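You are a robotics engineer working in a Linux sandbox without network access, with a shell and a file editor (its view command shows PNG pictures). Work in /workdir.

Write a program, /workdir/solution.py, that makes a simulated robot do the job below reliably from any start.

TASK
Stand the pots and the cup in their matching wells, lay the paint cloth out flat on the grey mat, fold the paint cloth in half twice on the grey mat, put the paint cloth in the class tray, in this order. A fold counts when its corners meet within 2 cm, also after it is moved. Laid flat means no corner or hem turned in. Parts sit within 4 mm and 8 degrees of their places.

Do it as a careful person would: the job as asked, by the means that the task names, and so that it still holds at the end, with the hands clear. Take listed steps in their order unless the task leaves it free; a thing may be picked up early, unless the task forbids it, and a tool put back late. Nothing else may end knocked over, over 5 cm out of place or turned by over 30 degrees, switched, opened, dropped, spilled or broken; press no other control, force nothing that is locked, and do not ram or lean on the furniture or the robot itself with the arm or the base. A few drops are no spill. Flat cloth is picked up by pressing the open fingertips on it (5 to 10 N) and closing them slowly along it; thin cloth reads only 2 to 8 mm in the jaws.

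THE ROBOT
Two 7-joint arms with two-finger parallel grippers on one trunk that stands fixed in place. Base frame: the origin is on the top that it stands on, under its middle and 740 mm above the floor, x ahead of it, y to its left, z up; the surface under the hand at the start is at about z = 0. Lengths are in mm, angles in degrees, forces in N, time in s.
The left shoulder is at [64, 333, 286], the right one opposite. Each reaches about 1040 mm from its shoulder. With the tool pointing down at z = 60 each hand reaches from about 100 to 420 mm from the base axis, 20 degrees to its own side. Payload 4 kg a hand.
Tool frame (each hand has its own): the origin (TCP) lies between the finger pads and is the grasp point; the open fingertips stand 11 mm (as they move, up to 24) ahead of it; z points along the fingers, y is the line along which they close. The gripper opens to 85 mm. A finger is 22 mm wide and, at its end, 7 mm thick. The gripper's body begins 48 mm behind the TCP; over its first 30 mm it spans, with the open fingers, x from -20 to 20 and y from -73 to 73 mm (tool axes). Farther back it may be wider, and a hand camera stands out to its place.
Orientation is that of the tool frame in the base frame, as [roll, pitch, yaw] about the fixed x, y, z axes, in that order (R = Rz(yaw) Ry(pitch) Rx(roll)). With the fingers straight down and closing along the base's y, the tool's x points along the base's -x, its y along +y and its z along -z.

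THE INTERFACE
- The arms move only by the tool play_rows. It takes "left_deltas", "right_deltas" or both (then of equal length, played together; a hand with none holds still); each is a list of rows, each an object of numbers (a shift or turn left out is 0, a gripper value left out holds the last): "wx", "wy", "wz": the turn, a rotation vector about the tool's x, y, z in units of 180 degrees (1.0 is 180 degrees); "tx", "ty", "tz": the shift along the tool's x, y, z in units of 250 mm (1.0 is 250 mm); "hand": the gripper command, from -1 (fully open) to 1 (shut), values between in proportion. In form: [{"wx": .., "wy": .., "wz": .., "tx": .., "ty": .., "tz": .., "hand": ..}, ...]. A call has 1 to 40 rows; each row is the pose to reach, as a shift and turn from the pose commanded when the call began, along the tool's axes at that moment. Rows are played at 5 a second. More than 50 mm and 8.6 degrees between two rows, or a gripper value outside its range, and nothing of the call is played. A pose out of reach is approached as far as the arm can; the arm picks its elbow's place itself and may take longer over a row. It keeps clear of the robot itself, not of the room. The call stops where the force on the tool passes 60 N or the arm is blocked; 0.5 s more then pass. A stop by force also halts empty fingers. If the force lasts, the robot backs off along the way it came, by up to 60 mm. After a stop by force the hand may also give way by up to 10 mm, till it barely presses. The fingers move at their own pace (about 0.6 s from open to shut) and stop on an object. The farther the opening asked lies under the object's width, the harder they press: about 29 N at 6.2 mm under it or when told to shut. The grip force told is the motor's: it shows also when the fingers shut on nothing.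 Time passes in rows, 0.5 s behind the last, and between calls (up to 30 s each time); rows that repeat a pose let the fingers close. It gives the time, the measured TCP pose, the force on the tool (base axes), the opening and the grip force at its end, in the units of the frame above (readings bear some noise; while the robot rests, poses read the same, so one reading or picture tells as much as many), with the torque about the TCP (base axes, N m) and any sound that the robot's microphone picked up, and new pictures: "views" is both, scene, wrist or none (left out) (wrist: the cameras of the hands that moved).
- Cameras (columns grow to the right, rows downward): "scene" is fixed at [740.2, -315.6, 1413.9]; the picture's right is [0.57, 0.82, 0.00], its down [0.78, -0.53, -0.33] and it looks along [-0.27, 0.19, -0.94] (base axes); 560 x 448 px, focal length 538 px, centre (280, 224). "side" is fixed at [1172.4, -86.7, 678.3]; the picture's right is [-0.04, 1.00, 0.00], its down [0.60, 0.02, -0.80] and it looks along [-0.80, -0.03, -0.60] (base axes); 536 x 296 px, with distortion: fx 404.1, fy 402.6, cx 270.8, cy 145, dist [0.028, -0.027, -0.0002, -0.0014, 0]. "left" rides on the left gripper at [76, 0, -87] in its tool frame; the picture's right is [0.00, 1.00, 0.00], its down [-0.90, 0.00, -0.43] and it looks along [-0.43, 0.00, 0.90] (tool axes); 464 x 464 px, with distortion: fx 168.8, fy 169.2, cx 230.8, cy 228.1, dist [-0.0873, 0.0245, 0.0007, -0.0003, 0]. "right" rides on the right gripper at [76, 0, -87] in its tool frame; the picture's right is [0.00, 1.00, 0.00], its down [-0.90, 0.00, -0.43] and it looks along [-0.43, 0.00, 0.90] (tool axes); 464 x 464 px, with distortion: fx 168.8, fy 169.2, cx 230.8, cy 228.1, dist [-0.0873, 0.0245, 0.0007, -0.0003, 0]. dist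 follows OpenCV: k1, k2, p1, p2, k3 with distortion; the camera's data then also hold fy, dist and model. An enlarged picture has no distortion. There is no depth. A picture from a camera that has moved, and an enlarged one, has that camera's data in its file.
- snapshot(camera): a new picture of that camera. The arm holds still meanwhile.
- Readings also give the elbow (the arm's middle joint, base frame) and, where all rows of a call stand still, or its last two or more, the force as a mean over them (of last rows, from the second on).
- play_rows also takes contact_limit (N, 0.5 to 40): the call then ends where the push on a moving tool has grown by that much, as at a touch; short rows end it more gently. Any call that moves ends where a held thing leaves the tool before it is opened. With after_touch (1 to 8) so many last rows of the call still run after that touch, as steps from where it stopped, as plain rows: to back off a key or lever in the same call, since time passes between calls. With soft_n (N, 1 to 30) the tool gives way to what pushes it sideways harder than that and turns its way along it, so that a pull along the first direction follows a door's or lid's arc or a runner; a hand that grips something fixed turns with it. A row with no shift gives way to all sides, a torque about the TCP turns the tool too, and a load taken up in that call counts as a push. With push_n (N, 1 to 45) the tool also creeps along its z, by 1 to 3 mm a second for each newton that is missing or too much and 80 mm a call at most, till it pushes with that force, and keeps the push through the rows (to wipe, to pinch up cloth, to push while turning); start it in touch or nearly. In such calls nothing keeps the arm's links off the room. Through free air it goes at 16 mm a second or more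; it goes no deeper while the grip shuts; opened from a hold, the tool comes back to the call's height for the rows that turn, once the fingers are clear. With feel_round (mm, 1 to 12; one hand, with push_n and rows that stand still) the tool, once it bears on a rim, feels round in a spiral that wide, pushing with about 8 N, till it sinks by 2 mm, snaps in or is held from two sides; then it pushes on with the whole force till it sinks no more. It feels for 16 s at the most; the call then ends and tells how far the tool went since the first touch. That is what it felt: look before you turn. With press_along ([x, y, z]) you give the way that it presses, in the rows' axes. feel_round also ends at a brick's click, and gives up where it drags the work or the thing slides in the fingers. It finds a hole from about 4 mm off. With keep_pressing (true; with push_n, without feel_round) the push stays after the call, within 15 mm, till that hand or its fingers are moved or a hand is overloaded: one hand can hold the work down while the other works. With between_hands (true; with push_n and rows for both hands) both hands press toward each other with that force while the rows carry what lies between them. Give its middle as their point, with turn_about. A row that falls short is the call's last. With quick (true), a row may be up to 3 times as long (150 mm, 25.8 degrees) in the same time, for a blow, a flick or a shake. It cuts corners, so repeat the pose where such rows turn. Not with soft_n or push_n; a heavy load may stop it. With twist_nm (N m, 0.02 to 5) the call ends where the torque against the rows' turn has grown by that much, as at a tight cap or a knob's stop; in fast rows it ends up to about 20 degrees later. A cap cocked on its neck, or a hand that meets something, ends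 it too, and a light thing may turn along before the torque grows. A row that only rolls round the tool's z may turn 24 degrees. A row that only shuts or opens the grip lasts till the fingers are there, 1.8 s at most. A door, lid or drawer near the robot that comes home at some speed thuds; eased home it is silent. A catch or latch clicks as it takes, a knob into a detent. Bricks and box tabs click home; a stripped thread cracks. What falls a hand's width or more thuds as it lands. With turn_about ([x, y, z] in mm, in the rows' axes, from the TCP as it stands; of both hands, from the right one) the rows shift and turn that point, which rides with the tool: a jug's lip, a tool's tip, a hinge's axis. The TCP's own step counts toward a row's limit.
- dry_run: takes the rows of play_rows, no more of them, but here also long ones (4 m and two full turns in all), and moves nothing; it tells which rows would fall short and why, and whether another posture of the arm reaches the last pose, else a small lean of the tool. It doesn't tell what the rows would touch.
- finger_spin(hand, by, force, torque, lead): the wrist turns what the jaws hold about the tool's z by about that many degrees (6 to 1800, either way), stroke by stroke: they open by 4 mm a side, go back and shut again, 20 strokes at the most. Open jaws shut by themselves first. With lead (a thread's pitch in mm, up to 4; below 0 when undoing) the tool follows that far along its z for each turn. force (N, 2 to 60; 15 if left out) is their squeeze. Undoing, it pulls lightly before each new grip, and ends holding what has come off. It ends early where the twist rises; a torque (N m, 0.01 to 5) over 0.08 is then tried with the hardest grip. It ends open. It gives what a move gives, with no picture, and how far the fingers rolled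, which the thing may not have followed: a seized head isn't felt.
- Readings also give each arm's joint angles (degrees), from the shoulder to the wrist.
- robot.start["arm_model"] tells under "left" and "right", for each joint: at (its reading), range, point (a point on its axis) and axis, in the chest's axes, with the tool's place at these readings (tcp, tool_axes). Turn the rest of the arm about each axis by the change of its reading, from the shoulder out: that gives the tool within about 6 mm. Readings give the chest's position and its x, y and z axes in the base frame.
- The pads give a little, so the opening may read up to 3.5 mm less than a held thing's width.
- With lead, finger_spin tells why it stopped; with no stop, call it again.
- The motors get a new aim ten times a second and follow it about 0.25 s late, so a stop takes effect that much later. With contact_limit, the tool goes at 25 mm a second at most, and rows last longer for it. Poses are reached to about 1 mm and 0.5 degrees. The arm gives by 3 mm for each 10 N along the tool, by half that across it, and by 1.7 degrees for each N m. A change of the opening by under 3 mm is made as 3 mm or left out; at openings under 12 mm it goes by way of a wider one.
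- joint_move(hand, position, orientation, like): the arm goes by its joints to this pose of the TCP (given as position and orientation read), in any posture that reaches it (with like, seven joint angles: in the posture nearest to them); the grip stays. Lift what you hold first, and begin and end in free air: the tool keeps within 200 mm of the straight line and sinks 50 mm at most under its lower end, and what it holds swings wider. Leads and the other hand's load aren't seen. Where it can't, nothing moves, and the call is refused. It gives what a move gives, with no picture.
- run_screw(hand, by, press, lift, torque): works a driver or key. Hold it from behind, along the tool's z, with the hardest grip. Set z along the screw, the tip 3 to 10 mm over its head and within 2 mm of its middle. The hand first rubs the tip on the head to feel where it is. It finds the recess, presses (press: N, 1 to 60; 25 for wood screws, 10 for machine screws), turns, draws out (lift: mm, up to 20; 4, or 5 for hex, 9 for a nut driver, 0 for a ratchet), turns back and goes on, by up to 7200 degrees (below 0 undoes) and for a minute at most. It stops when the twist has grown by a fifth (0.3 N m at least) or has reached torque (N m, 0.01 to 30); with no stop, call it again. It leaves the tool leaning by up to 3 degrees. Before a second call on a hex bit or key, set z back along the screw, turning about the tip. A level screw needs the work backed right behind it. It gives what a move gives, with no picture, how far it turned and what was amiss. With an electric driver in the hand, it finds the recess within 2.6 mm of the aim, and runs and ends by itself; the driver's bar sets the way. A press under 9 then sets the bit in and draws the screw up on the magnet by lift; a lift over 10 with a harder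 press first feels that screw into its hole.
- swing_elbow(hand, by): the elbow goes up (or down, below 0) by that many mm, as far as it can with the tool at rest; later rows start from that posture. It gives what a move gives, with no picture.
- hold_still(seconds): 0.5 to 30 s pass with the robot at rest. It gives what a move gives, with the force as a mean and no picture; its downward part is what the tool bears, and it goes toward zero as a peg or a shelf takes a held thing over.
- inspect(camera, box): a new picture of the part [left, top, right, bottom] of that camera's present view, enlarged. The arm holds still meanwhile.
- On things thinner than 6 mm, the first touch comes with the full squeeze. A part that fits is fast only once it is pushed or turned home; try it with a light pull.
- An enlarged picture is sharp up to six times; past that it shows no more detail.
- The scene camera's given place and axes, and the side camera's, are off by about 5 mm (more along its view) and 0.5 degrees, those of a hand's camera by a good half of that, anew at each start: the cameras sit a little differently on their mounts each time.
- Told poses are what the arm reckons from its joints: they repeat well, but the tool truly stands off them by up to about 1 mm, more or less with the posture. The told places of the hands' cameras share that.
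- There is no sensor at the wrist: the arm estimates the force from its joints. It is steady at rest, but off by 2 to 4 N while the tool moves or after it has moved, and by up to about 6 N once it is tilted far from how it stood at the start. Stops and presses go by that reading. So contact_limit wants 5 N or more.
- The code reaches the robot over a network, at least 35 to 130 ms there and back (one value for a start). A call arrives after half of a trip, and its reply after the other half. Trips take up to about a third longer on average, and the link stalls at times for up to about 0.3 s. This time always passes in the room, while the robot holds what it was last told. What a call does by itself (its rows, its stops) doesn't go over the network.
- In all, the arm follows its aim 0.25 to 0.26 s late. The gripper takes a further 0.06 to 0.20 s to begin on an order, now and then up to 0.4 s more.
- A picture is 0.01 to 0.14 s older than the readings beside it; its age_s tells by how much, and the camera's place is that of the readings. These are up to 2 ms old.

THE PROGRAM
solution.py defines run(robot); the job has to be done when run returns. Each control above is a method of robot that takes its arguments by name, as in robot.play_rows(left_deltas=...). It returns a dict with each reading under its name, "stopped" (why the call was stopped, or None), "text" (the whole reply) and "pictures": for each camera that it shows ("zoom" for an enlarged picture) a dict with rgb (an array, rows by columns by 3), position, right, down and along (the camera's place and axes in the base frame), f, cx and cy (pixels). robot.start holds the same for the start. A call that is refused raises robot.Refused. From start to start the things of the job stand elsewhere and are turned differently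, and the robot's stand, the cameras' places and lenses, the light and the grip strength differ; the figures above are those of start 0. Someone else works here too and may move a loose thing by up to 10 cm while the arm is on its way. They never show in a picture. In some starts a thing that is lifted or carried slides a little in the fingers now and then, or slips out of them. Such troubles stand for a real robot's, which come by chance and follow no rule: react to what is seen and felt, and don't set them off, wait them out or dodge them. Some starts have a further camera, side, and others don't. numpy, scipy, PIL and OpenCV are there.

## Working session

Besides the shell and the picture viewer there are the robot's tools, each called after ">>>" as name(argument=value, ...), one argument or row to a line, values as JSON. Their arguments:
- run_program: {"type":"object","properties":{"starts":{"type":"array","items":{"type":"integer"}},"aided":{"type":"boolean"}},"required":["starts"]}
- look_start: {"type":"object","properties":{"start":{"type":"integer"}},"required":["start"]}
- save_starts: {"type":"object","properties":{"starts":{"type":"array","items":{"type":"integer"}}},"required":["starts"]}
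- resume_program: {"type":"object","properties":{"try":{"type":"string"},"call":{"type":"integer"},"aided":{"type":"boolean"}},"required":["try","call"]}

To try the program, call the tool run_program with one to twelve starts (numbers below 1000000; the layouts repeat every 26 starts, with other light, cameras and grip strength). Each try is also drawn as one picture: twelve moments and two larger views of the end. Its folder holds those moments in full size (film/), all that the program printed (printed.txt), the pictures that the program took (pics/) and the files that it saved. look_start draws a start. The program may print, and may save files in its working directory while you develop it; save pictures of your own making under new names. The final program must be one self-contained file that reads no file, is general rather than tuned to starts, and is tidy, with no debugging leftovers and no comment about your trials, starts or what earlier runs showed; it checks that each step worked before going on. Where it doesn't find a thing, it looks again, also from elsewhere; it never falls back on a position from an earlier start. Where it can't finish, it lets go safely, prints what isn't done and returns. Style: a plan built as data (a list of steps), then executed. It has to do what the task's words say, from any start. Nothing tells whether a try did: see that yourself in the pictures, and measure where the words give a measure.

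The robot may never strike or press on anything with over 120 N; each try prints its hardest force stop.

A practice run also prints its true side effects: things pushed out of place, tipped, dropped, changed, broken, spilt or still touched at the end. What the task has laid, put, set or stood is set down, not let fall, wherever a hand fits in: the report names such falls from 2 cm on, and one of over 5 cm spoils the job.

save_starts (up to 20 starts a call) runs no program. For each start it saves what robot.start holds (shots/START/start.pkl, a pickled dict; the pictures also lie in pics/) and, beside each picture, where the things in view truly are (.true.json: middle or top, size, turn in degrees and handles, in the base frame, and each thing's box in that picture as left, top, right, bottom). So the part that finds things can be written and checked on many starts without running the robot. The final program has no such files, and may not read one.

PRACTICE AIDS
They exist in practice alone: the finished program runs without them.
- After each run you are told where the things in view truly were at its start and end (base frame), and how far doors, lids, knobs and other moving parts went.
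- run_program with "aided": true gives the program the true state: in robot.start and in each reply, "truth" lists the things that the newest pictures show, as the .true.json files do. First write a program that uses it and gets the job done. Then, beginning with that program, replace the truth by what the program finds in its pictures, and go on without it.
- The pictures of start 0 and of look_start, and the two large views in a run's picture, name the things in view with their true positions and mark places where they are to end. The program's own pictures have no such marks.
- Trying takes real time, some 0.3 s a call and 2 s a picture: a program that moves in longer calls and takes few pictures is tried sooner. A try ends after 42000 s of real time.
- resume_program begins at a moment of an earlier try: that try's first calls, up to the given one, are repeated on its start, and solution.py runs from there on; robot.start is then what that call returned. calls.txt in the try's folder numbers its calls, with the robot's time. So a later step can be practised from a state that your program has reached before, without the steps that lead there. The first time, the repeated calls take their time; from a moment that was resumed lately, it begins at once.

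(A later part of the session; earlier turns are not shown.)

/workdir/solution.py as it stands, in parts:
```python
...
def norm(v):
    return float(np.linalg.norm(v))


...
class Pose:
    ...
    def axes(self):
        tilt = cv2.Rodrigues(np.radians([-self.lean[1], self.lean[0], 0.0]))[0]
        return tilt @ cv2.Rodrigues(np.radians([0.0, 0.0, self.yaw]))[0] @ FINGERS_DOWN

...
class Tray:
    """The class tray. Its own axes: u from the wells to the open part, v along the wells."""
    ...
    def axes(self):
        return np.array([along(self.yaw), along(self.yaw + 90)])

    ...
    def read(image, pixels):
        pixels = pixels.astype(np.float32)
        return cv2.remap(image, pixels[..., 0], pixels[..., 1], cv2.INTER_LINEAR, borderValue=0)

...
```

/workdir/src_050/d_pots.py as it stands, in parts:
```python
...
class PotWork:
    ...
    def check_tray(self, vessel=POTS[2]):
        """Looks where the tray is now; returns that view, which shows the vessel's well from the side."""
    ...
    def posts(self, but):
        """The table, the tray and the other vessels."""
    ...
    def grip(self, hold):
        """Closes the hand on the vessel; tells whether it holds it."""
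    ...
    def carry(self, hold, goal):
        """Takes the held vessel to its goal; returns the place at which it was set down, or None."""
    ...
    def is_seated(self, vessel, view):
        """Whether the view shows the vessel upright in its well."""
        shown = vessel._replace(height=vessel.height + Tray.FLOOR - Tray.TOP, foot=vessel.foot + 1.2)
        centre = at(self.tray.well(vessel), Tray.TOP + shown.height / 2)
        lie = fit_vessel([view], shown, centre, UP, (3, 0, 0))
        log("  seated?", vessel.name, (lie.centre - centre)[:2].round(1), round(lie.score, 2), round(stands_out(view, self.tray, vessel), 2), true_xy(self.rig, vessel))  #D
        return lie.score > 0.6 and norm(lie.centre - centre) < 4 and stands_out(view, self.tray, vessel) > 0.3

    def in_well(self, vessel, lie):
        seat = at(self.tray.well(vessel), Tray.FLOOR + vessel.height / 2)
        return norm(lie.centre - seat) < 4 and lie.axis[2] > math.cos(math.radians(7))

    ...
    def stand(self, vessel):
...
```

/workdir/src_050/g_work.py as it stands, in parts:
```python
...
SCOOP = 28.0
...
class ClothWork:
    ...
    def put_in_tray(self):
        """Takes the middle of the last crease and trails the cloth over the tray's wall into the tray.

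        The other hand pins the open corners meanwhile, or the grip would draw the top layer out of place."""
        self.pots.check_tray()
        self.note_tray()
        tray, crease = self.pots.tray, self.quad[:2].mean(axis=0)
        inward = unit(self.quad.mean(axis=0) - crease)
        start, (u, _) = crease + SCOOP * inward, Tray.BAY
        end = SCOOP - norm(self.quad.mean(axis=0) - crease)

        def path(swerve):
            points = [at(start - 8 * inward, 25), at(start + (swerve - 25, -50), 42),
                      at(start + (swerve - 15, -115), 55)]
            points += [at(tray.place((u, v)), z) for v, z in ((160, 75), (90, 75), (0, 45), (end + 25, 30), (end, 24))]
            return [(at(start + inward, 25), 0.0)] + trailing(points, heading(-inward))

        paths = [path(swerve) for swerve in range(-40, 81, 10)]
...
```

```bash
cd /workdir && cat src/d_pots.py
```

```text
CAMERA_ON_TOOL = np.array([76.0, 0.0, -87.0])
PARK = {"left": Pose((400, 540, 330), 150), "right": Pose((460, -470, 330), 110)}
REST = Pose((420, -250, 250), 180)
ROBOT_POSTS = np.array([(0, 0, 48, 50), (52, -11, 15, 105), (52, 11, 15, 105), (25, 0, 28, 105), (-10, 0, 28, 200),
                        (-50, 0, 32, 400), (-100, 0, 50, 900), (60, -330, 58, 340), (60, 330, 58, 340)], float)
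SURVEY_LOOKS = [[((400, -330), 90), ((290, -130), 130)],
                [((520, -150), 90), ((360, -430), 60), ((230, -30), 170)],
                [((560, -400), 120), ((400, 50), 120), ((300, -200), 200)]]
TILTS = (0, -4, 4, *range(-56, -7, 8), *range(8, 57, 8))


def other(hand):
    return HANDS[hand == "left"]


def look_pose(hand, target, height, yaw):
    """The pose in which the hand's camera stands straight over a place."""
    pose = Pose((0, 0, 0), yaw)
    return wound(hand, pose.but(p=at(target, height) - pose.axes @ CAMERA_ON_TOOL))


def tool_pose(hand, point, yaw, tilt, depth):
    """The pose with a point this far ahead of the TCP, tilted about the line along which the jaws close."""
    pose = Pose((0, 0, 0), yaw, tilt * along(yaw))
    return wound(hand, pose.but(p=point - depth * pose.axes[:, 2]))


@functools.lru_cache
def hand_balls(gap):
    """Balls (x, y, z, radius in the tool frame) that cover the open hand and the wrist."""
    balls = [(0, 0, -68, 21), (76, 0, -87, 25), (40, 0, -100, 25), (0, 0, -112, 38), (0, 0, -145, 46),
             (0, 0, -190, 50), (60, 0, -170, 35), (0, 0, -250, 50), (0, 0, -310, 60)]
    for side in (-1, 1):
        balls += [(x, side * (gap / 2 + 3.5), z, 4) for x in (-8, 0, 8) for z in (20, 12)]
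        balls += [(0, side * (gap / 2 + 6), -2, 12), (0, side * (gap / 2 + 16), -32, 18)]
        balls += [(0, side * y, -68, 21) for y in (25, 48)]
    return np.array(balls, float)


def clearance(pose, gap, posts):
    """The least room between the hand and upright posts (x, y, radius, top)."""
    balls = hand_balls(gap)
    centres = pose.p + balls[:, :3] @ pose.axes.T
    beside = np.hypot(centres[:, :1] - posts[:, 0], centres[:, 1:2] - posts[:, 1]) - posts[:, 2]
    above = centres[:, 2:] - posts[:, 3]
    distance = np.where((beside > 0) | (above > 0), np.hypot(np.maximum(beside, 0), np.maximum(above, 0)),
                        np.maximum(beside, above))
    return float((distance - balls[:, 3:]).min(initial=1000.0))


def cloth_posts(views):
    """Upright posts that fill the heap of cloth."""
    grid = Grid(*TABLE, 4.0)
    seen = [view.sample(view.clear, grid.points()) for view in views]
    tops = np.zeros(grid.x.shape)
    for z in (5, 20, 35):
        cloth = [view.sample(np.maximum(view.paints["beige"], view.paints["red"]), grid.points(z)) for view in views]
        likely = np.min([1 - shown * (1 - share) for shown, share in zip(seen, cloth)], axis=0) * np.max(seen, axis=0)
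        labels, _ = ndimage.label(ndimage.binary_opening(cv2.blur(likely, (3, 3)) > 0.4, np.ones((3, 3))))
        tops[labels == 1 + np.argmax(np.bincount(labels.ravel(), minlength=2)[1:])] = z + 10
    tops = np.maximum(tops, np.minimum(80, 8 * ndimage.distance_transform_edt(tops > 0)))
    keep = (tops > 0) & (np.indices(tops.shape) % 2 == 0).all(axis=0)
    return np.column_stack([grid.x[keep], grid.y[keep], np.full(keep.sum(), 7.0), tops[keep]])


class Hold:
    """How a vessel sits in a hand: at which of its heights, how far ahead of the TCP, and at what tilt."""

    def __init__(self, hand, vessel, lie, yaw, tilt, slope, depth):
        self.hand, self.vessel, self.tilt, self.slope, self.depth = hand, vessel, tilt, slope, depth
        self.level = vessel.height / 2 if slope else vessel.height - 14
        self.hang = math.hypot(vessel.height / 2, vessel.rim) if slope else self.level
        self.width = 2 * float(np.interp((self.level + 11) / vessel.height, *vessel.profile))
        self.open = round(2 * vessel.rim + 16)
        self.point = lie.centre + (self.level - vessel.height / 2) * lie.axis
        self.grasp = tool_pose(hand, self.point, yaw, tilt, depth)

    def pose(self, point, yaw, slope):
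        """The hand's pose that has the held point there, with the vessel at that slope."""
        return tool_pose(self.hand, point, yaw, self.tilt - self.slope + slope, self.depth)


Goal = collections.namedtuple("Goal", "point yaw slope in_well")


class PotWork:
    """Stands the pots and the cup in their wells."""

    def __init__(self, rig):
        self.rig = rig
        self.tray = None
        self.lies = {}
        self.stood = set()
        self.upset = set()
        self.ruled_out = collections.defaultdict(list)
        self.cloth = np.zeros((0, 4))

    def way_to(self, hand, pose):
        """A way for the hand that stays above everything on the table."""
        here = self.rig.pose(hand)
        if norm((pose.p - here.p)[:2]) < 15 and abs(pose.yaw - here.yaw) < 15:
            return [pose]
        lifted = here.but(z=max(here.p[2], 115))
        return [lifted] + swing(hand, lifted, pose.but(z=max(pose.p[2], 115))) + [pose]

    def look(self, hand, pose, gap=None):
        self.rig.move({hand: self.way_to(hand, pose)}, gap=gap, rest=1, views="wrist")
        return self.rig.view(hand)

    def park(self, hand):
        if norm(self.rig.pose(hand).p - PARK[hand].p) > 30:
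            self.rig.move({hand: self.way_to(hand, PARK[hand])})

    def barred(self, vessel):
        """Circles in which the vessel isn't looked for from afar."""
        wells = [(*self.tray.well(v), 36) for v in VESSELS if v is vessel or vessel not in self.upset]
        heap = [post[:3] for post in self.cloth if post[3] > 40 and vessel not in self.upset]
        return wells + heap + [post[:3] for post in ROBOT_POSTS] + self.ruled_out[vessel]

    def survey(self, looks):
        """Looks over the table from above and notes where the vessels and the cloth are."""
        rig, views = self.rig, []
        for target, yaw in looks:
            here = {hand: rig.pose(hand) for hand in HANDS}
            goal = {"right": look_pose("right", target, 400, yaw), "left": PARK["left"]}
            rig.move({hand: [here[hand].but(z=max(here[hand].p[2], 150)), goal[hand]] for hand in HANDS},
                     gap=FULL_GAP, rest=1, views="wrist")
            views.append(rig.view("right"))
        self.cloth = cloth_posts(views)
        self.tray = self.tray or find_tray(views)
        for vessel in (set(VESSELS) - self.stood) if self.tray else ():
            place, sure = find_vessel(views, vessel, Grid(*TABLE, 3.0), self.barred(vessel))
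            log("survey", vessel.name, place, round(sure, 2), true_xy(rig, vessel))  #D
            if sure > 0.35:
                self.lies[vessel] = Lie(at(place, vessel.height / 2), UP, 0.0)

    def look_at_tray(self, yaw, height, target=Tray.DOTS[2]):
        view = self.look("right", look_pose("right", self.tray.place(target), height, yaw))
        dots = find_dots(view, self.tray, 10)
        moved = find_tray([view], self.tray.paints) if len(dots) < 3 else None
        if moved and (not dots or len(find_dots(view, moved, 10)) > len(dots)):
            self.tray, dots = moved, find_dots(view, moved, 10)
        return view, dots

    def find_wells(self):
        """Finds the tray; its marks, seen closely from several sides, also tell how the camera sits."""
        for looks in SURVEY_LOOKS:
            self.survey(looks)
            sightings = []
            for yaw, height in ((90, 260), (90, 190), (175, 190), (260, 200)) if self.tray else ():
                view, dots = self.look_at_tray(yaw, height)
                if len(dots) >= 3:
                    sightings.append((view, dots))
                    self.tray = fit_tray(self.tray, sightings[-1:], False)[0]
            if len(sightings) >= 2:
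                tray, mount, miss = fit_tray(self.tray, sightings, True)
                log("tray", tray.centre.round(2), round(tray.yaw, 2), tray.paints, mount.round(2), miss)  #D
                if miss < 2:
                    self.tray, self.rig.mount["right"] = tray, mount
                    return
            self.tray = None
        raise Trouble("the tray's wells weren't found")

    def check_tray(self, vessel=POTS[2]):
        """Looks where the tray is now; returns that view, which shows the vessel's well from the side."""
        yaw = self.tray.yaw + (90 if self.rig.pose("right").yaw < 180 else 270)
        target = (-13.0, (Tray.DOTS[2, 1] + self.tray.local(self.tray.well(vessel))[1]) / 2)
        for height in (200, 380, 200):
            view, dots = self.look_at_tray(yaw, height, target)
            if len(dots) >= 3 and height < 300:
                tray = fit_tray(self.tray, [(view, dots)], False)[0]
                log("  tray check", len(dots), (tray.dots() - self.tray.dots())[[0, 4], :2].round(1).tolist())  #D
                if np.abs(tray.dots() - self.tray.dots()).max() > 0.8:
                    self.tray = tray
                break
        return view

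    def tray_stays(self):
        """Whether the marks that show past the held vessel are still where they were."""
        view = self.rig.view("right")
        misses = [norm(pixel - view.pixels(self.tray.dots()[k])) for k, pixel in find_dots(view, self.tray, 10).items()]
        log("  dots", np.round(misses, 2))  #D
        return bool(misses) and np.median(misses) < 2.5

    def posts(self, but):
        """The table, the tray and the other vessels."""
        posts = [(300, 0, 2000, 0), (*self.tray.place(Tray.BAY), 135, Tray.FLOOR)]
        posts += [(*self.tray.place((u, v)), 15, Tray.TOP)
                  for u in (-106, -90, -74) for v in np.linspace(-109, 109, 15)]
        walls = [(117, v) for v in range(-120, 121, 6)] + [(u, v) for u in range(-60, 120, 6) for v in (-120, 120)]
        posts += [(*self.tray.place(uv), 4, Tray.TOP) for uv in walls]
        for vessel, lie in self.lies.items():
            radius = vessel.rim + 1 + norm(lie.axis[:2]) * vessel.height / 3
            posts += [(*lie.centre[:2], radius, lie.centre[2] + vessel.height / 2)] * (vessel is not but)
        posts += [(*self.tray.well(v), v.rim + 1, v.height + Tray.FLOOR) for v in self.stood - {but}]
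        return np.array(posts, float)

    def holds(self, hand, vessel, lie):
        """The ways to grip the vessel that leave room for the hand, each with its cost."""
        slope = math.degrees(math.acos(np.clip(lie.axis[2], -1, 1)))
        turns = [(heading(lie.axis), slope), (heading(lie.axis) + 180, -slope)]
        if abs(lie.axis[2]) > 0.98:
            turns = [(yaw, end) for yaw in range(0, 360, 10) for end in ((0,) if slope < 90 else (180, -180))]
        posts, here, found = self.posts(vessel), self.rig.pose(hand), []
        near = self.cloth[np.linalg.norm(self.cloth[:, :2] - lie.centre[:2], axis=1) < vessel.rim + 45, :2]
        best_depth = 21 if len(near) and len(turns) > 2 else 13
        depths = (13, 17, 21, 24) if len(turns) == 2 else (13, 17, 21)
        for (yaw, slope), tilt, depth in itertools.product(turns, TILTS, depths):
            hold = Hold(hand, vessel, lie, yaw, tilt, slope, depth)
            spare = posture(hand, hold.grasp)[1]
            if spare < 2 or depth == 17 and not slope:
                continue
            room, own, soft = (clearance(hold.grasp, hold.open, some) for some in (posts, ROBOT_POSTS, self.cloth))
            fingers = hold.point[:2] + np.outer((-1, 1), hold.open / 2 * along(yaw + 90))
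            on_cloth = (np.linalg.norm(near[:, None] - fingers, axis=2) < 20).sum()
            if room > 1.5 and own > -14:
                found.append((2.0 * max(14 - room, 0) * (not slope) + 1.5 * max(20 - own, 0) + 3.0 * max(8 - soft, 0)
                              + 0.5 * abs(tilt) + 0.08 * max(18 - spare, 0) ** 2 + 3.0 * abs(depth - best_depth)
                              + 3.0 * on_cloth + 0.03 * abs(hold.grasp.yaw - here.yaw), hold))
        return sorted(found, key=lambda option: option[0])

    def best_goal(self, hold, wells=True):
        """Where to take a held vessel, with the cost: its well, else upright on the mat, else lying there."""
        vessel, posts, options = hold.vessel, self.posts(hold.vessel), []
        if wells and hold.hand == "right" and not hold.slope:
            point = at(self.tray.well(vessel), Tray.FLOOR + hold.level)
            options += [(0, Goal(point, self.tray.yaw + turn, 0, True)) for turn in (90, 270)]
        for spot in (self.tray.place((u, v)) for v in (310, 390) for u in (-60, -150, 30)):
            if all(norm(lie.centre[:2] - spot) > 90 for v, lie in self.lies.items() if v is not vessel):
                bearing = heading(spot - SHOULDER[hold.hand][:2])
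                options += [(100, Goal(at(spot, hold.level), bearing + turn, 0, False)) for turn in range(30, 331, 30)]
                options += [(200, Goal(at(spot, vessel.rim), bearing + turn, math.copysign(90, hold.slope), False))
                            for turn in (90, 270) if hold.slope]
        ranked = sorted(((cost + 0.05 * abs(hold.pose(*goal[:3]).yaw - hold.grasp.yaw), goal) for cost, goal in options
                         if abs(hold.tilt - hold.slope + goal.slope) < 73), key=lambda option: option[0])
        for cost, goal in ranked:
            poses = [hold.pose(goal.point, goal.yaw, slope) for slope in (goal.slope, hold.slope)]
            if (min(posture(hold.hand, pose)[1] for pose in poses) > (6 if goal.in_well else 14)
                    and clearance(poses[0], round(hold.width + 10), posts) > 1):
                return cost, goal
        return math.inf, None

    def carry_way(self, hold, start, goal):
        """The way of a held vessel to over its goal, just clear of what stands between."""
        hand, options = hold.hand, []
        posts = np.vstack([self.posts(hold.vessel), self.cloth])
        over = hold.pose(goal.point, goal.yaw, hold.slope)
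        round_the_heap = hold.pose(at(self.tray.place((-80, 160)), 0), goal.yaw, hold.slope)
        for stops in ([start, over], [start, round_the_heap, over])[:1 + goal.in_well]:
            way = [start] + [pose for a, b in zip(stops, stops[1:]) for pose in swing(hand, a, b)]
            poses = [a.toward(b, share) for a, b in zip(way, way[1:]) for share in np.linspace(0, 1, 6)]
            line = np.array([pose.p + hold.depth * pose.axes[:, 2] for pose in poses])[:, :2]
            gaps = np.linalg.norm(line[:, None] - posts[:, :2], axis=2) - posts[:, 2] - hold.vessel.rim
            close = gaps.min(axis=0) < np.clip(np.minimum(gaps[0], gaps[-1]) - 4, 2, 20)
            z = posts[close, 3].max() + 10 + hold.hang - hold.depth * start.axes[2, 2]
            z = max(z, hold.grasp.p[2] + 12)
            while z < 200 and min(clearance(pose.but(z=z), round(hold.width), posts) for pose in poses[::2]) < 7:
                z += 10
            options.append((z + 0.15 * np.linalg.norm(np.diff(line, axis=0), axis=1).sum(), [p.but(z=z) for p in way]))
        way = min(options, key=lambda option: option[0])[1]
        if goal.slope != hold.slope:
            high = at(goal.point, hold.hang + 10)
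            way += [hold.pose(high, goal.yaw, slope) for slope in np.linspace(hold.slope, goal.slope, 5)]
        return way

    def plan(self, hand, vessel, lie):
        """A hold and a goal for which the robot finds the whole way in reach, or None."""
        holds, refused = self.holds(hand, vessel, lie), []
        while holds and len(refused) < 12:
            options = []
            for cost, hold in holds:
                if options and cost > min(option[0] for option in options):
                    break
                more, goal = self.best_goal(hold)
                options.append((cost + more, hold, goal))
            _, hold, goal = min(options, key=lambda option: option[0])
            if goal is None:
                break
            log("  try", hand, round(hold.grasp.yaw), hold.tilt, round(hold.slope), hold.depth, goal, round(_, 1))  #D
            way = self.way_to(hand, hold.grasp.shifted(50 * UP)) + [hold.grasp]
            if self.rig.reachable({hand: way + self.carry_way(hold, hold.grasp, goal) + [hold.pose(*goal[:3])]}):
                return hold, goal
            refused.append(hold)
            if len(refused) != 2 or not self.rig.reset_elbow(hand, PARK[hand] if hand == "left" else REST):
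                holds = [(cost, h) for cost, h in holds
                         if abs(h.grasp.yaw - hold.grasp.yaw) > 25 or abs(h.tilt - hold.tilt) > 10]
        return None

    def sight(self, hold, lie):
        """Hovers over a standing vessel and tells where the hand's camera sees it, or None."""
        vessel = hold.vessel
        view = self.look(hold.hand, hold.grasp.but(z=vessel.height + 50), hold.open)
        place, sure = find_vessel([view], vessel, Grid.around(lie.centre, 170, 2.0), self.barred(vessel))
        seen = fit_vessel([view], vessel, at(place, vessel.height / 2), UP, (5, 0, 0))
        log("  sight", vessel.name, round(sure, 2), seen.centre.round(1), round(seen.score, 2), true_xy(self.rig, vessel))  #D
        return seen if sure > 0.4 and seen.score > (0.75 if norm(seen.centre - lie.centre) < 30 else 0.5) else None

    def examine(self, vessel, near):
        """Looks at a vessel closely from three sides; returns how it lies, or None."""
        hand, views = "right", []
        posts, target = np.vstack([self.posts(vessel), self.cloth, ROBOT_POSTS]), at(near, 25)
        poses = [tool_pose(hand, target, yaw, tilt, depth) for yaw in range(0, 360, 20)
                 for tilt in range(-40, 41, 10) for depth in (85, 130)]
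        poses = [pose for pose in poses if posture(hand, pose)[1] > 10 and clearance(pose, FULL_GAP, posts) > 20]
        for _ in range(9):
            def merit(pose):
                camera = pose.p + pose.axes @ CAMERA_ON_TOOL - target
                apart = min((norm(unit(camera) - unit(view.position - target)) for view in views), default=0.0)
                return (min(apart, 0.7) + 0.5 * min(unit(camera)[2], 0.85) - norm(camera) / 400
                        - norm(pose.lean) / 300 - abs(pose.yaw - self.rig.pose(hand).yaw) / 1200)

            if len(views) == 3 or not poses:
                break
            pose = max(poses, key=merit)
            poses = [p for p in poses if abs(p.yaw - pose.yaw) > 25 or norm(p.lean - pose.lean) > 15]
            if self.rig.reachable({hand: self.way_to(hand, pose)}):
                views.append(self.look(hand, pose, FULL_GAP))
        lie = fit_any_lie(views, vessel, near) if len(views) > 1 else None
        log("  examine", vessel.name, len(views), lie, true_xy(self.rig, vessel))  #D
        return lie if lie and lie.score > 0.72 else None

    def lower(self, hand, pose):
        """Goes down to a pose or to the first touch; returns how high above the pose that was."""
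        for _ in range(4):
            before = self.rig.now[hand + "_ft_force"][2]
            stopped = self.rig.move({hand: pose}, speed=25, contact_limit=8)
            if not stopped or self.rig.now[hand + "_ft_force"][2] > min(before + 3, 4):
                break
        return self.rig.pose(hand).p[2] - pose.p[2]

    def grip(self, hold):
        """Closes the hand on the vessel; tells whether it holds it."""
        rig, hand = self.rig, hold.hand
        rig.move({hand: self.way_to(hand, hold.grasp.shifted(32 * UP))}, gap=hold.open)
        if self.lower(hand, hold.grasp) < 4:
            rig.move({hand: hold.grasp}, gap=hold.width - hold.vessel.squeeze, rest=1)
            if self.holding(hold) and rig.gap(hand) < 2 * hold.vessel.rim + 3:
                return True
        self.let_go(hold)
        return False

    def holding(self, hold):
        return self.rig.gap(hold.hand) > hold.width - hold.vessel.squeeze + 1.8

    def let_go(self, hold):
        here = self.rig.pose(hold.hand)
        gap = 2 * hold.vessel.rim + 10
        self.rig.play({hold.hand: [(here, gap)] * 2 + [(here.shifted(k * 15 * UP), gap) for k in (1, 2, 4)]})

    def insert(self, hold, goal):
        """Lowers the held vessel into its well; tells whether it went in."""
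        rig, hand = self.rig, hold.hand
        if not self.tray_stays():
            self.check_tray(hold.vessel)
            goal = goal._replace(point=at(self.tray.well(hold.vessel), goal.point[2]),
                                 yaw=goal.yaw + wrap(2 * (self.tray.yaw + 90 - goal.yaw)) / 2)
            rig.move({hand: self.way_to(hand, hold.pose(*goal[:3]).shifted(60 * UP))})
        floor = hold.pose(*goal[:3]).shifted(-2 * UP)
        height = self.lower(hand, floor)
        log("  insert height", round(height, 2))  #D
        if 7 < height < 32 and self.holding(hold):
            down = [float(v) for v in rig.pose(hand).axes.T @ -UP]
            rig.move({hand: rig.pose(hand)}, rest=1, push_n=10, feel_round=4, press_along=down)
            log("  felt", round(rig.pose(hand).p[2] - floor.p[2], 1))  #D
            return rig.pose(hand).p[2] - floor.p[2] < max(9, height - 10)
        return height <= 7

    def carry(self, hold, goal):
        """Takes the held vessel to its goal; returns the place at which it was set down, or None."""
        rig, hand = self.rig, hold.hand
        while goal:
            rig.move({hand: self.carry_way(hold, rig.pose(hand), goal)}, speed=170, rest=1, views="wrist")
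            log("  over goal", goal.point.round(1), true_xy(rig, hold.vessel))  #D
            if not self.holding(hold):
                break
            if not goal.in_well:
                self.lower(hand, hold.pose(*goal[:3]).shifted(-4 * UP))
            elif not self.insert(hold, goal) and self.holding(hold):
                log("  insert failed")  #D
                rig.move({hand: rig.pose(hand).shifted(20 * UP)})
                goal = self.best_goal(hold, wells=False)[1]
                continue
            held = self.holding(hold)
            self.let_go(hold)
            return goal.point if held else None
        rig.say(f"Setback: the {hold.vessel.name} left the fingers before it was set down")
        self.let_go(hold)
        return None

    def is_seated(self, vessel, view):
        """Whether the view shows the vessel upright in its well."""
        shown = vessel._replace(height=vessel.height + Tray.FLOOR - Tray.TOP, foot=vessel.foot + 1.2)
        centre = at(self.tray.well(vessel), Tray.TOP + shown.height / 2)
        lie = fit_vessel([view], shown, centre, UP, (3, 0, 0))
        log("  seated?", vessel.name, (lie.centre - centre)[:2].round(1), round(lie.score, 2), round(stands_out(view, self.tray, vessel), 2), true_xy(self.rig, vessel))  #D
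        return lie.score > 0.6 and norm(lie.centre - centre) < 4 and stands_out(view, self.tray, vessel) > 0.3

    def in_well(self, vessel, lie):
        seat = at(self.tray.well(vessel), Tray.FLOOR + vessel.height / 2)
        return norm(lie.centre - seat) < 4 and lie.axis[2] > math.cos(math.radians(7))

    def restand(self):
        """Looks at the wells once more, and stands again what is no longer in its own."""
        view = self.check_tray(POTS[0])
        self.stood = {vessel for vessel in VESSELS if self.is_seated(vessel, view)}
        for vessel in VESSELS:
            if vessel not in self.stood:
                self.lies[vessel] = Lie(at(self.tray.well(vessel), vessel.height / 2), UP, 0.0)
                self.stand(vessel)

    def locate(self, vessel, searches):
        """Searches for a vessel whose place isn't known; at last it may be at its own well."""
        self.survey(SURVEY_LOOKS[searches % len(SURVEY_LOOKS)])
        if vessel in self.upset and (vessel not in self.lies or searches % 2):
            self.lies[vessel] = Lie(at(self.tray.well(vessel), vessel.height / 2), UP, 0.0)

    def stand(self, vessel):
        searches = misses = 0
        for _ in range(24):
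            overtime()  #D
            if vessel not in self.lies:
                self.locate(vessel, searches)
                searches += 1
                continue
            lie = noted = self.lies.pop(vessel)
            if vessel in self.upset:
                at_tray = norm(noted.centre[:2] - self.tray.centre) < 200
                seated = at_tray and self.is_seated(vessel, self.check_tray(vessel))
                lie = None if seated else self.examine(vessel, noted.centre)
                if seated or lie and lie.score > 0.85 and self.in_well(vessel, lie):
                    self.stood.add(vessel)
                    log("STOOD", vessel.name, self.rig.now["t"])  #D
                    return
                if lie is None:
                    self.ruled_out[vessel].append((*noted.centre[:2], 25))
                    continue
            plan = self.plan("right", vessel, lie)
            if plan is None:
                self.park("right")
                plan = self.plan("left", vessel, lie)
            if plan is None:
                self.ruled_out[vessel].append((*lie.centre[:2], 25))
                continue
            hold, goal = plan
            if vessel not in self.upset:
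                lie = self.sight(hold, noted)
                if lie is None or norm(lie.centre - noted.centre) > 15:
                    self.lies[vessel] = lie or noted
                    self.upset |= {vessel} if lie is None else set()
                    self.park("left")
                    continue
                hold = Hold(hold.hand, vessel, lie, hold.grasp.yaw, hold.tilt, 0, hold.depth)
            if self.grip(hold):
                place = self.carry(hold, goal)
            else:
                misses += 1
                place = hold.point if misses % 2 else None
            self.park("left")
            self.ruled_out[vessel].clear()
            self.upset.add(vessel)
            if place is not None:
                self.lies[vessel] = Lie(at(place, vessel.height / 2), UP, 0.0)
        raise Trouble("the %s isn't in its well" % vessel.name)
```

```bash
cd /workdir && sed -n 1,30p src/f_sight.py && sed -n 95,200p src/f_sight.py && sed -n 265,305p src/g_work.py && grep -n "class Tray" -A 40 src/c_rigid.py && cat src/h_plan.py
```

```text
LONG, SHORT = 391.0, 272.0
STRIPES = (26.0, 41.5)


def spots(firsts, seconds):
    return np.array(list(itertools.product(firsts, seconds)), float)


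def sides_of(quad):
    return np.linalg.norm(np.roll(quad, -1, axis=0) - quad, axis=1)


class Corner(collections.namedtuple("Corner", "xy course side score tip")):
    """A corner of the cloth. Its long hem runs along course; its short hem goes off to the left (side 1) or right."""

    def place(self, on_long, on_short):
        return self.xy + on_long * along(self.course) + on_short * along(self.course + 90 * self.side)

    @property
    def sure(self):
        return self.score - 0.3 * (1 - self.tip)


class ClothSight:
    """What one picture shows of the cloth, on a level raster."""

    STRIPE_RUN = np.arange(4, 80, 8)
    LOOKS_OF_CORNER = (("plain", spots((4, 11, 18), STRIPE_RUN[2:])),
                       ("red", spots(STRIPES, STRIPE_RUN)),
    @property
    def cut_off(self):
        """Whether the patch reaches to where the picture ends."""
        return bool((self.patch & ~ndimage.binary_erosion(self.seen, iterations=6)).any())

    def likeness(self, xy, course, side):
        """How well each part of a corner's pattern matches, for arrays of places and courses."""
        turn = np.radians(course)[..., None, None]
        ahead = np.concatenate([np.cos(turn), np.sin(turn)], -1)
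        aside = side * np.concatenate([-np.sin(turn), np.cos(turn)], -1)
        return np.array([self.values(kind, xy[..., None, :] + at[:, :1] * ahead + at[:, 1:] * aside).mean(axis=-1)
                         for kind, at in self.LOOKS_OF_CORNER + (("plain", self.TIP),)])

    def corner_near(self, xy, course, side):
        def misfit(trial):
            parts = self.likeness(trial[:2], trial[2], side)
            edges = self.values("cloth", [Corner(trial[:2], trial[2], side, 0, 0).place(*at) for at in hems])
            return -parts[:5].sum() - 0.3 * parts[5] + 0.5 * np.abs(edges - 0.5).mean()

        hems = np.vstack([spots([0], range(24, 70, 9)), spots(range(24, 58, 6), [0])])
        first = np.array([*xy, course])
        best = optimize.minimize(misfit, first, method="Nelder-Mead", options={
            "initial_simplex": first + np.vstack([np.zeros(3), 3 * np.eye(3)]), "xatol": 0.2, "fatol": 0.003}).x
        parts = self.likeness(best[:2], best[2], side)
        return Corner(best[:2], wrap(best[2]), side, float(parts[:5].prod() ** 0.5), float(parts[5]))

    def corners(self):
        """The corners that lie open with nothing around them, the clearest first."""
        share = self.grid.ring_mean(self.patch.astype(np.float32), 30)
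        outside = ndimage.distance_transform_edt(~self.patch) * self.grid.step
        places = self.grid.place(2 * np.argwhere(((share > 0.1) & (share < 0.36) & (outside < 16))[::2, ::2]))
        courses = np.arange(0.0, 360.0, 6.0)
        found = []
        for side in (1, -1):
            scores = self.likeness(places[:, None], courses[None], side)[:5].prod(axis=0)
            while scores.size and scores.max() > 0.15:
                place, course = np.unravel_index(np.argmax(scores), scores.shape)
                found.append(self.corner_near(places[place], courses[course], side))
                scores[np.linalg.norm(places - places[place], axis=1) < 35] = 0
        found = [corner for corner in found if corner.sure > 0.55]
        found += [corner for corner in self.frame if all(norm(corner.xy - seen.xy) > 20 for seen in found)
                  and self.values("cloth", [corner.place(8, 45), corner.place(45, 8)]).min() > 0.5]
        return sorted(found, key=lambda corner: -corner.sure)

    def frame(self):
        """If the cloth lies flat but for its corners: where these belong, in turn and beginning with a long hem."""
        if self.share < 0.9:
            return []
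        quad = self.outline()
        quad = np.roll(quad, np.argmax(sides_of(quad)) % 2, axis=0)
        excess = sides_of(quad) - [LONG, SHORT] * 2
        if excess.min() < -8 or excess.max() > 18:
            return []
        courses = [heading(quad[k ^ 1] - quad[k]) for k in range(4)]
        return [Corner(xy, course, np.sign(wrap(heading(quad.mean(axis=0) - xy) - course)), 0.9, 0.0)
                for xy, course in zip(quad, courses)]

    def tips(self):
        """The points at which the patch sticks out, as corners of no known side. Stripes speak for a true corner."""
        places, tips = self.places(), []
        for turn in range(0, 360, 20) if len(places) else ():
            xy = places[np.argmax(places @ along(turn))]
            near = places[np.linalg.norm(places - xy, axis=1) < 70]
            pointed = 1 - len(near) * self.grid.step ** 2 / (math.pi * 70 ** 2 / 2)
            score = 0.6 * min(pointed, 0.5) + min(self.values("red", near).mean(), 0.15)
            tips.append(Corner(xy, heading(near.mean(axis=0) - xy), 0, score, 1.0))
        tips.sort(key=lambda tip: -tip.score)
        return [tip for k, tip in enumerate(tips) if all(norm(tip.xy - better.xy) > 40 for better in tips[:k])]

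    def hems(self):
        """Pairs of open corners with a whole hem between them, and that hem's length."""
        for first, second in itertools.combinations(self.corners, 2):
            line = second.xy - first.xy
            for length, turn in ((LONG, 0), (SHORT, 90)):
                askew = max(abs(wrap(first.course + turn * first.side - heading(line))),
                            abs(wrap(second.course + turn * second.side - heading(-line))))
                if first.side != second.side and -45 < norm(line) - length < 12 and askew < 25:
                    yield first, second, length

    def lies_flat(self):
        """Whether the whole cloth shows, with no corner or hem turned in."""
        whole = [corner for corner in self.corners if corner.score > 0.6 and corner.tip > 0.85]
        if not self.frame or not all(any(norm(place.xy - c.xy) < 8 for c in whole) for place in self.frame):
            return False
        quad = np.array([corner.place(8, 8) for corner in self.frame])
        cover = [self.values("cloth", np.linspace(a, b, 60)) for a, b in zip(quad, np.roll(quad, -1, axis=0))]
        return ndimage.uniform_filter1d(np.concatenate(cover), 6).min() > 0.5

    def outline(self):
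        """The corners, in turn, of the four straight lines that fit the patch's rim."""
        rims, _ = cv2.findContours(self.patch.astype(np.uint8), cv2.RETR_EXTERNAL, cv2.CHAIN_APPROX_NONE)
        rim = self.grid.place(max(rims, key=len)[:, 0, ::-1]).astype(np.float32)
        quad = cv2.boxPoints(cv2.minAreaRect(rim)).astype(float)
        for reach in (25, 8):
            lines = []
            for a, b in zip(quad, np.roll(quad, -1, axis=0)):
                way = unit(b - a)
                on, off = (rim - a) @ way, (rim - a) @ (-way[1], way[0])
                near = rim[(np.abs(off) < reach) & (on > 12) & (on < norm(b - a) - 12)]
                fit = cv2.fitLine(near, cv2.DIST_HUBER, 0, 0.01, 0.01).ravel() if len(near) > 20 else (*way, *a)
                lines.append(cross((fit[2], fit[3], 1), (fit[2] + fit[0], fit[3] + fit[1], 1)))
            meets = np.array([cross(lines[k - 1], lines[k]) for k in range(4)], float)
            quad = meets[:, :2] / meets[:, 2:]
        return quad + [unit(xy - quad.mean(axis=0)) for xy in quad]
        peek(self, "edge")  #D
        self.depth = LONG if span < 300 else SHORT
        self.place = (end, self.middle) - (self.depth / 2 - 25) * self.swept
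        self.freed = self.in_hand(other(keeper))
        self.hands.release([other(keeper)], self.swept, OPEN_WIDE)
        self.laid = "over the edge" if hem else "on the mat"

    def take_hem(self, sight):
        """Spreads the cloth by a hem that lies open from end to end; tells whether there was one.

        A corner that is turned in is taken along to the table's edge, with either face down in turn."""
        moves = []
        for first, second, length in sight.hems():
            for left, right in ((first, second), (second, first)):
                flips = wrap(heading(sight.centre - left.xy) - heading(right.xy - left.xy)) > 0
                cost = 200 * (2 - left.score - right.score) + 20 * (length == SHORT) + 10 * flips
                if sight.share < 0.85 and length == LONG:
                    cost += 150 + min(left.xy[0], right.xy[0]) - sight.places()[:, 0].min()
                if sight.frame:
                    cost += 300 * (min(left.tip, right.tip) > 0.85) + 150 * (flips != self.repairs % 2)
                kind = "long" if length == LONG else "short"
                moves += self.spread_moves({"left": left, "right": right}, kind, cost)
        self.repairs += bool(sight.frame)
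        try:
            self.spread(moves)
        except NoWay:
            if self.hands.held:
                raise
            return False
        return True

    def take_next(self):
        """While one hand keeps its hold, the other takes the far corner of a trail, or of doubled cloth the other end
        of the long hem, or else what sticks out most. If another hem lies open, both hands are freed for it."""
        keeper, trailed = self.keeper, self.laid == "trailed"
        hand, held = other(keeper), self.hands.tip(keeper)[:2]
        sight = self.sight(hand, self.place, 190 if trailed else 250)
        if self.laid == "over the edge" and sight.share > 0.6:
            return self.draw_back(sight)
        ends = [corner for corner in sight.corners
                if corner.side == -self.grips[keeper].side and 300 < norm(held - corner.xy) < LONG + 15
12:class Tray:
13-    """The class tray. Its own axes: u from the wells to the open part, v along the wells."""
14-
15-    TOP, FLOOR = 20.0, 6.0
16-    DOTS = np.array([(-68.0, -51.8 + 38.0 * k) for k in range(5)])
17-    POT_WELLS = DOTS - (24.0, 0.0)
18-    CUP_WELL = np.array([-90.0, -93.4])
19-    BAY, BAY_SIZE = np.array([27.0, 0.0]), np.array([174.0, 234.0])
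20-
21-    def __init__(self, centre, yaw, paints):
22-        self.centre, self.yaw, self.paints = np.array(centre, float), float(yaw), list(paints)
23-
24-    @property
25-    def axes(self):
26-        return np.array([along(self.yaw), along(self.yaw + 90)])
27-
28-    def place(self, uv):
29-        return self.centre + np.asarray(uv, float) @ self.axes
30-
31-    def local(self, xy):
32-        return (np.asarray(xy, float)[..., :2] - self.centre) @ self.axes.T
33-
34-    def holds(self, xy, margin=0.0):
35-        """Whether these places all lie in the tray's open part."""
36-        return bool((np.abs(self.local(xy) - self.BAY) < self.BAY_SIZE / 2 + margin).all())
37-
38-    def well(self, vessel):
39-        return self.place(self.CUP_WELL if vessel is CUP else self.POT_WELLS[self.paints.index(vessel.paint)])
40-
41-    def dots(self):
42-        return np.column_stack([self.place(self.DOTS), np.full(5, self.TOP)])
43-
44-
45-def find_tray(views, known=None):
46-    """The tray by its row of painted wells and the dots beside them, or None. known is their order, if seen before."""
47-    grid = Grid((150, -700), (700, 0), 3.0)
48-    paints = [pot.paint for pot in POTS]
49-    wells, dots = {}, {}
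50-    for paint in paints + [CUP.paint]:
51-        wells[paint] = np.zeros(grid.x.shape, np.float32)
52-        dots[paint] = np.zeros(grid.x.shape, np.float32)


Step = collections.namedtuple("Step", "what do check builds_on_last", defaults=(None, False))
SETBACKS = 8


def make_plan(pots, cloth):
    """The job's steps. One with no check of its own goes on till it sees that it is done."""
    return [Step("find the tray and its wells", pots.find_wells),
            *[Step(f"stand the {vessel.name} in its well", functools.partial(pots.stand, vessel))
              for vessel in VESSELS],
            Step("find the grey mat", cloth.find_mat),
            Step("lay the cloth flat on the mat", cloth.lay_flat),
            Step("fold the cloth once", cloth.fold_once, cloth.is_folded_once, True),
            Step("fold the cloth a second time", cloth.fold_twice, cloth.is_folded_twice, True),
            Step("put the cloth in the tray", cloth.put_in_tray, cloth.is_in_tray, True),
            Step("see that the pots and the cup still stand in their wells", pots.restand)]


def attempt(step, cloth):
    """Does a step and checks it; tells whether it worked."""
    try:
        step.do()
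        return step.check is None or step.check()
    except Mishap as mishap:
        log("MISHAP", mishap)  #D
        cloth.rig.say(f"Setback: {mishap}")
        cloth.let_go()
        return False


def still_holds(step):
    try:
        return step.check is not None and step.check()
    except Mishap:
        return False


def execute(plan, cloth):
    """Does the steps in turn. After a setback it goes back to the last step whose result still holds."""
    index = setbacks = retries = 0
    try:
        while index < len(plan):
            if attempt(plan[index], cloth):
                log("DONE", plan[index].what, cloth.rig.now["t"])  #D
                cloth.rig.say(f"Done: {plan[index].what}")
                index, retries = index + 1, 0
                continue
            cloth.rig.say(f"Failed: {plan[index].what}")
            log("SETBACK", plan[index].what, cloth.rig.now["t"])  #D
            setbacks, retries = setbacks + 1, retries + 1
            if setbacks > SETBACKS:
                raise Trouble("too many setbacks")
            while plan[index].builds_on_last and not (retries < 3 and still_holds(plan[index - 1])):
                index -= 1
    except Exception as trouble:
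        cloth.rig.say(f"Stopped: {trouble}. Not done: " + "; ".join(step.what for step in plan[index:]))
        import traceback; log("TROUBLE", traceback.format_exc())  #D


def run(robot):
    rig = Rig(robot)
    pots = PotWork(rig)
    cloth = ClothWork(rig, pots)
    execute(make_plan(pots, cloth), cloth)
    cloth.withdraw()
    log("END", rig.now["t"], round(time.time() - T0))  #D
```

```bash
cd /workdir && python3 - <<'E'
import re
def sub(path, a, b, n=1):
    s = open(path).read()
    assert s.count(a) == n, (path, a, s.count(a))
    open(path, "w").write(s.replace(a, b))
sub("src/f_sight.py", "STRIPES = (26.0, 41.5)\n", "STRIPES = (26.0, 41.5)\nWHOLE_TIP = 0.95\n")
sub("src/f_sight.py", "corner.tip > 0.85]", "corner.tip > WHOLE_TIP]")
sub("src/g_work.py", "(min(left.tip, right.tip) > 0.85)", "(min(left.tip, right.tip) > WHOLE_TIP)")
sub("src/d_pots.py", "            z = posts[close, 3].max() + 10 + hold.hang - hold.depth * start.axes[2, 2]\n            z = max(z, hold.grasp.p[2] + 12)\n",
 "            under = max(posts[close, 3].max() + 10, (Tray.TOP + SAG) * goal.in_well)\n            z = max(under + hold.hang - hold.depth * start.axes[2, 2], hold.grasp.p[2] + 12)\n")
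sub("src/d_pots.py", "TILTS = (0, -4, 4, *range(-56, -7, 8), *range(8, 57, 8))\n", "TILTS = (0, -4, 4, *range(-56, -7, 8), *range(8, 57, 8))\nSAG = 18  # how far a vessel may slide down in the fingers\nSEAT_SLACK, STOOD_SLACK = 4, 8  # how far off its well a vessel may look: when just set down, and later on\n")
sub("src/g_work.py", "end = SCOOP - norm(self.quad.mean(axis=0) - crease)", "end = SCOOP - 4 - norm(self.quad.mean(axis=0) - crease)")
sub("src/d_pots.py", "def is_seated(self, vessel, view):", "def is_seated(self, vessel, view, slack):")
sub("src/d_pots.py", "norm(lie.centre - centre) < 4 and stands_out", "norm(lie.centre - centre) < slack and stands_out")
sub("src/d_pots.py", "def in_well(self, vessel, lie):", "def in_well(self, vessel, lie, slack):")
sub("src/d_pots.py", "        return norm(lie.centre - seat) < 4 and lie.axis[2] > math.cos(math.radians(7))\n",
 "        off = lie.centre - seat\n        return norm(off[:2]) < slack and abs(off[2]) < 4 and lie.axis[2] > math.cos(math.radians(7))\n")
sub("src/d_pots.py", "if self.is_seated(vessel, view)}", "if self.is_seated(vessel, view, STOOD_SLACK)}")
sub("src/d_pots.py", "                self.stand(vessel)\n", "                self.stand(vessel, STOOD_SLACK)\n")
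sub("src/d_pots.py", "    def stand(self, vessel):\n", "    def stand(self, vessel, slack=SEAT_SLACK):\n")
sub("src/d_pots.py", "self.is_seated(vessel, self.check_tray(vessel))", "self.is_seated(vessel, self.check_tray(vessel), slack)")
sub("src/d_pots.py", "self.in_well(vessel, lie):", "self.in_well(vessel, lie, slack):")
sub("src/d_pots.py", "            if self.grip(hold):\n                place = self.carry(hold, goal)\n", "            slack = SEAT_SLACK\n            if self.grip(hold):\n                place = self.carry(hold, goal)\n")
E
grep -n "is_seated\|in_well(" src/[a-dfgh]_*.py; python3 final.py; diff final_050.py solution.py; cat t55.py | head -40
```

```text
src/d_pots.py:393:    def is_seated(self, vessel, view, slack):
src/d_pots.py:401:    def in_well(self, vessel, lie, slack):
src/d_pots.py:409:        self.stood = {vessel for vessel in VESSELS if self.is_seated(vessel, view, STOOD_SLACK)}
src/d_pots.py:432:                seated = at_tray and self.is_seated(vessel, self.check_tray(vessel), slack)
src/d_pots.py:434:                if seated or lie and lie.score > 0.85 and self.in_well(vessel, lie, slack):
never read: ['_', '__init__', 'run']
undefined: []
unused imports: set()
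2260 lines; longest 120 ; over 120: 0
674a675,676
> SAG = 18  # how far a vessel may slide down in the fingers
> SEAT_SLACK, STOOD_SLACK = 4, 8  # how far off its well a vessel may look: when just set down, and later on
916,917c918,919
<             z = posts[close, 3].max() + 10 + hold.hang - hold.depth * start.axes[2, 2]
<             z = max(z, hold.grasp.p[2] + 12)
---
>             under = max(posts[close, 3].max() + 10, (Tray.TOP + SAG) * goal.in_well)
>             z = max(under + hold.hang - hold.depth * start.axes[2, 2], hold.grasp.p[2] + 12)
1044c1046
<     def is_seated(self, vessel, view):
---
>     def is_seated(self, vessel, view, slack):
1049c1051
<         return lie.score > 0.6 and norm(lie.centre - centre) < 4 and stands_out(view, self.tray, vessel) > 0.3
---
>         return lie.score > 0.6 and norm(lie.centre - centre) < slack and stands_out(view, self.tray, vessel) > 0.3
1051c1053
<     def in_well(self, vessel, lie):
---
>     def in_well(self, vessel, lie, slack):
1053c1055,1056
<         return norm(lie.centre - seat) < 4 and lie.axis[2] > math.cos(math.radians(7))
---
>         off = lie.centre - seat
>         return norm(off[:2]) < slack and abs(off[2]) < 4 and lie.axis[2] > math.cos(math.radians(7))
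1058c1061
<         self.stood = {vessel for vessel in VESSELS if self.is_seated(vessel, view)}
---
>         self.stood = {vessel for vessel in VESSELS if self.is_seated(vessel, view, STOOD_SLACK)}
1062c1065
<                 self.stand(vessel)
---
>                 self.stand(vessel, STOOD_SLACK)
1070c1073
<     def stand(self, vessel):
---
>     def stand(self, vessel, slack=SEAT_SLACK):
1080c1083
<                 seated = at_tray and self.is_seated(vessel, self.check_tray(vessel))
---
>                 seated = at_tray and self.is_seated(vessel, self.check_tray(vessel), slack)
1082c1085
<                 if seated or lie and lie.score > 0.85 and self.in_well(vessel, lie):
---
>                 if seated or lie and lie.score > 0.85 and self.in_well(vessel, lie, slack):
1103a1107
>             slack = SEAT_SLACK
1120a1125
> WHOLE_TIP = 0.95
1294c1299
<         whole = [corner for corner in self.corners if corner.score > 0.6 and corner.tip > 0.85]
---
>         whole = [corner for corner in self.corners if corner.score > 0.6 and corner.tip > WHOLE_TIP]
1960c1965
<                     cost += 300 * (min(left.tip, right.tip) > 0.85) + 150 * (flips != self.repairs % 2)
---
>                     cost += 300 * (min(left.tip, right.tip) > WHOLE_TIP) + 150 * (flips != self.repairs % 2)
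2160c2165
<         end = SCOOP - norm(self.quad.mean(axis=0) - crease)
---
>         end = SCOOP - 4 - norm(self.quad.mean(axis=0) - crease)
from t45 import *
import glob, json
class St:
    share=0.27; corners=[]; frame=[]
    def __init__(s,c,a):
        g=np.mgrid[-98:98:3,-68:68:3].reshape(2,-1).T; s.p=c+g@np.array([S.along(a),S.along(a+90)]); s.middle=s.centre=np.array(c,float)
    def places(s,i=0): return s.p
    def tips(s): return []
for (mx,my),gap,where in itertools.product([(360,20),(410,220)],(5.0,2.0),('mat','tray')):
    S.Rig.gap=lambda s,h,g=gap: g
    W=world(mx,my); W.peels=3
    c=(mx+110,my-30) if where=='mat' else W.pots.tray.place(S.Tray.BAY)
    try:
        W.take_corner(St(c,3 if where=='mat' else 90)); print(mx,my,gap,where,'held',W.hands.held,'peels',W.peels,{h:round(W.grips[h].course+0) for h in W.grips},W.laid,W.place.round(),W.rig.now['t'])
    except S.Mishap as e: print(mx,my,gap,where,'FAIL',e)
for (mx,my),gap in itertools.product([(360,20),(410,220),(360,220),(410,20)],(2.0,5.0)):
    S.Rig.gap=lambda s,h,g=gap: g
    W=world(mx,my); m=W.middle; x=min(mx+222,510)-137
    W.quad=np.array([[x,m+197],[x,m-197],[x+137,m-197],[x+137,m+197]],float)
    ok=S.attempt(S.Step('f2',W.fold_twice),W); print(mx,my,gap,'fold2',ok,W.hands.held,W.peels,W.place.round(),W.rig.now['t'])
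    W=world(mx,my); m=W.lane(120); x=min(mx+222,640)-197
    for k in range(2):
        W.quad=np.array([[x,m+68],[x,m-68],[x+197,m-68],[x+197,m+68]],float)
        ok=S.attempt(S.Step('tray',W.put_in_tray),W); print('   tray',ok,W.hands.held,W.hands.pinning,W.rig.now['t'])
        if ok: break
```

```bash
cd /workdir && (time python3 t45.py) 2>&1 | tail -25; (time python3 t55.py) 2>&1 | tail -25; cp -r src src_051; cp solution.py final_051.py; grep -n "log(\|peek(\|truth\|open(" solution.py | head
```

```text
360 20 left 1 FAIL the hands found no way to lay the cloth down
Traceback (most recent call last):
  File "/workdir/t45.py", line 25, in <module>
    cur=[S.Corner(peak,S.heading(K-peak),-side,1.0,1.0)]; W.take_next(); a=lastplan()
                                                                           ~~~~~~~~^^
  File "/workdir/t45.py", line 14, in lastplan
    def lastplan(): return [a for a in LOG if a[0]=='  plan'][-1]
                           ~~~~~~~~~~~~~~~~~~~~~~~~~~~~~~~~~~^^^^
IndexError: list index out of range

real	0m1.052s
user	0m1.165s
sys	0m0.076s
  14.4 s  Setback: the lower layer stayed behind
410 220 2.0 fold2 False set() 0 [430. 175.] 28.4
  19.0 s  Setback: the fingers didn't take all layers
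   tray False set() set() 20.8
   tray True set() set() 46.4
410 220 5.0 fold2 True set() 3 [534. 100.] 28.6
   tray True set() set() 25.2
  14.4 s  Setback: the lower layer stayed behind
360 220 2.0 fold2 False set() 0 [380. 175.] 28.0
  19.2 s  Setback: the fingers didn't take all layers
   tray False set() set() 21.0
   tray True set() set() 46.8
360 220 5.0 fold2 True set() 3 [484. 100.] 28.4
   tray True set() set() 25.4
  15.2 s  Setback: the lower layer stayed behind
410 20 2.0 fold2 False set() 0 [430.   0.] 28.8
  19.2 s  Setback: the fingers didn't take all layers
   tray False set() set() 21.0
   tray True set() set() 46.8
410 20 5.0 fold2 True set() 3 [534.   0.] 29.2
   tray True set() set() 26.2

real	0m5.868s
user	0m5.944s
sys	0m0.108s
340:        return np.log(self.rgb + 20.0)
352:        r, g, b = np.log(rgb).transpose(2, 0, 1)
353:        return r - g, b - g, g - np.float32(math.log(WOOD[1] + 6.0))
1162:        r, g, b = np.log(view.sample(cv2.GaussianBlur(view.rgb, (0, 0), 0.5), points) + 6.0).transpose(2, 0, 1)
```

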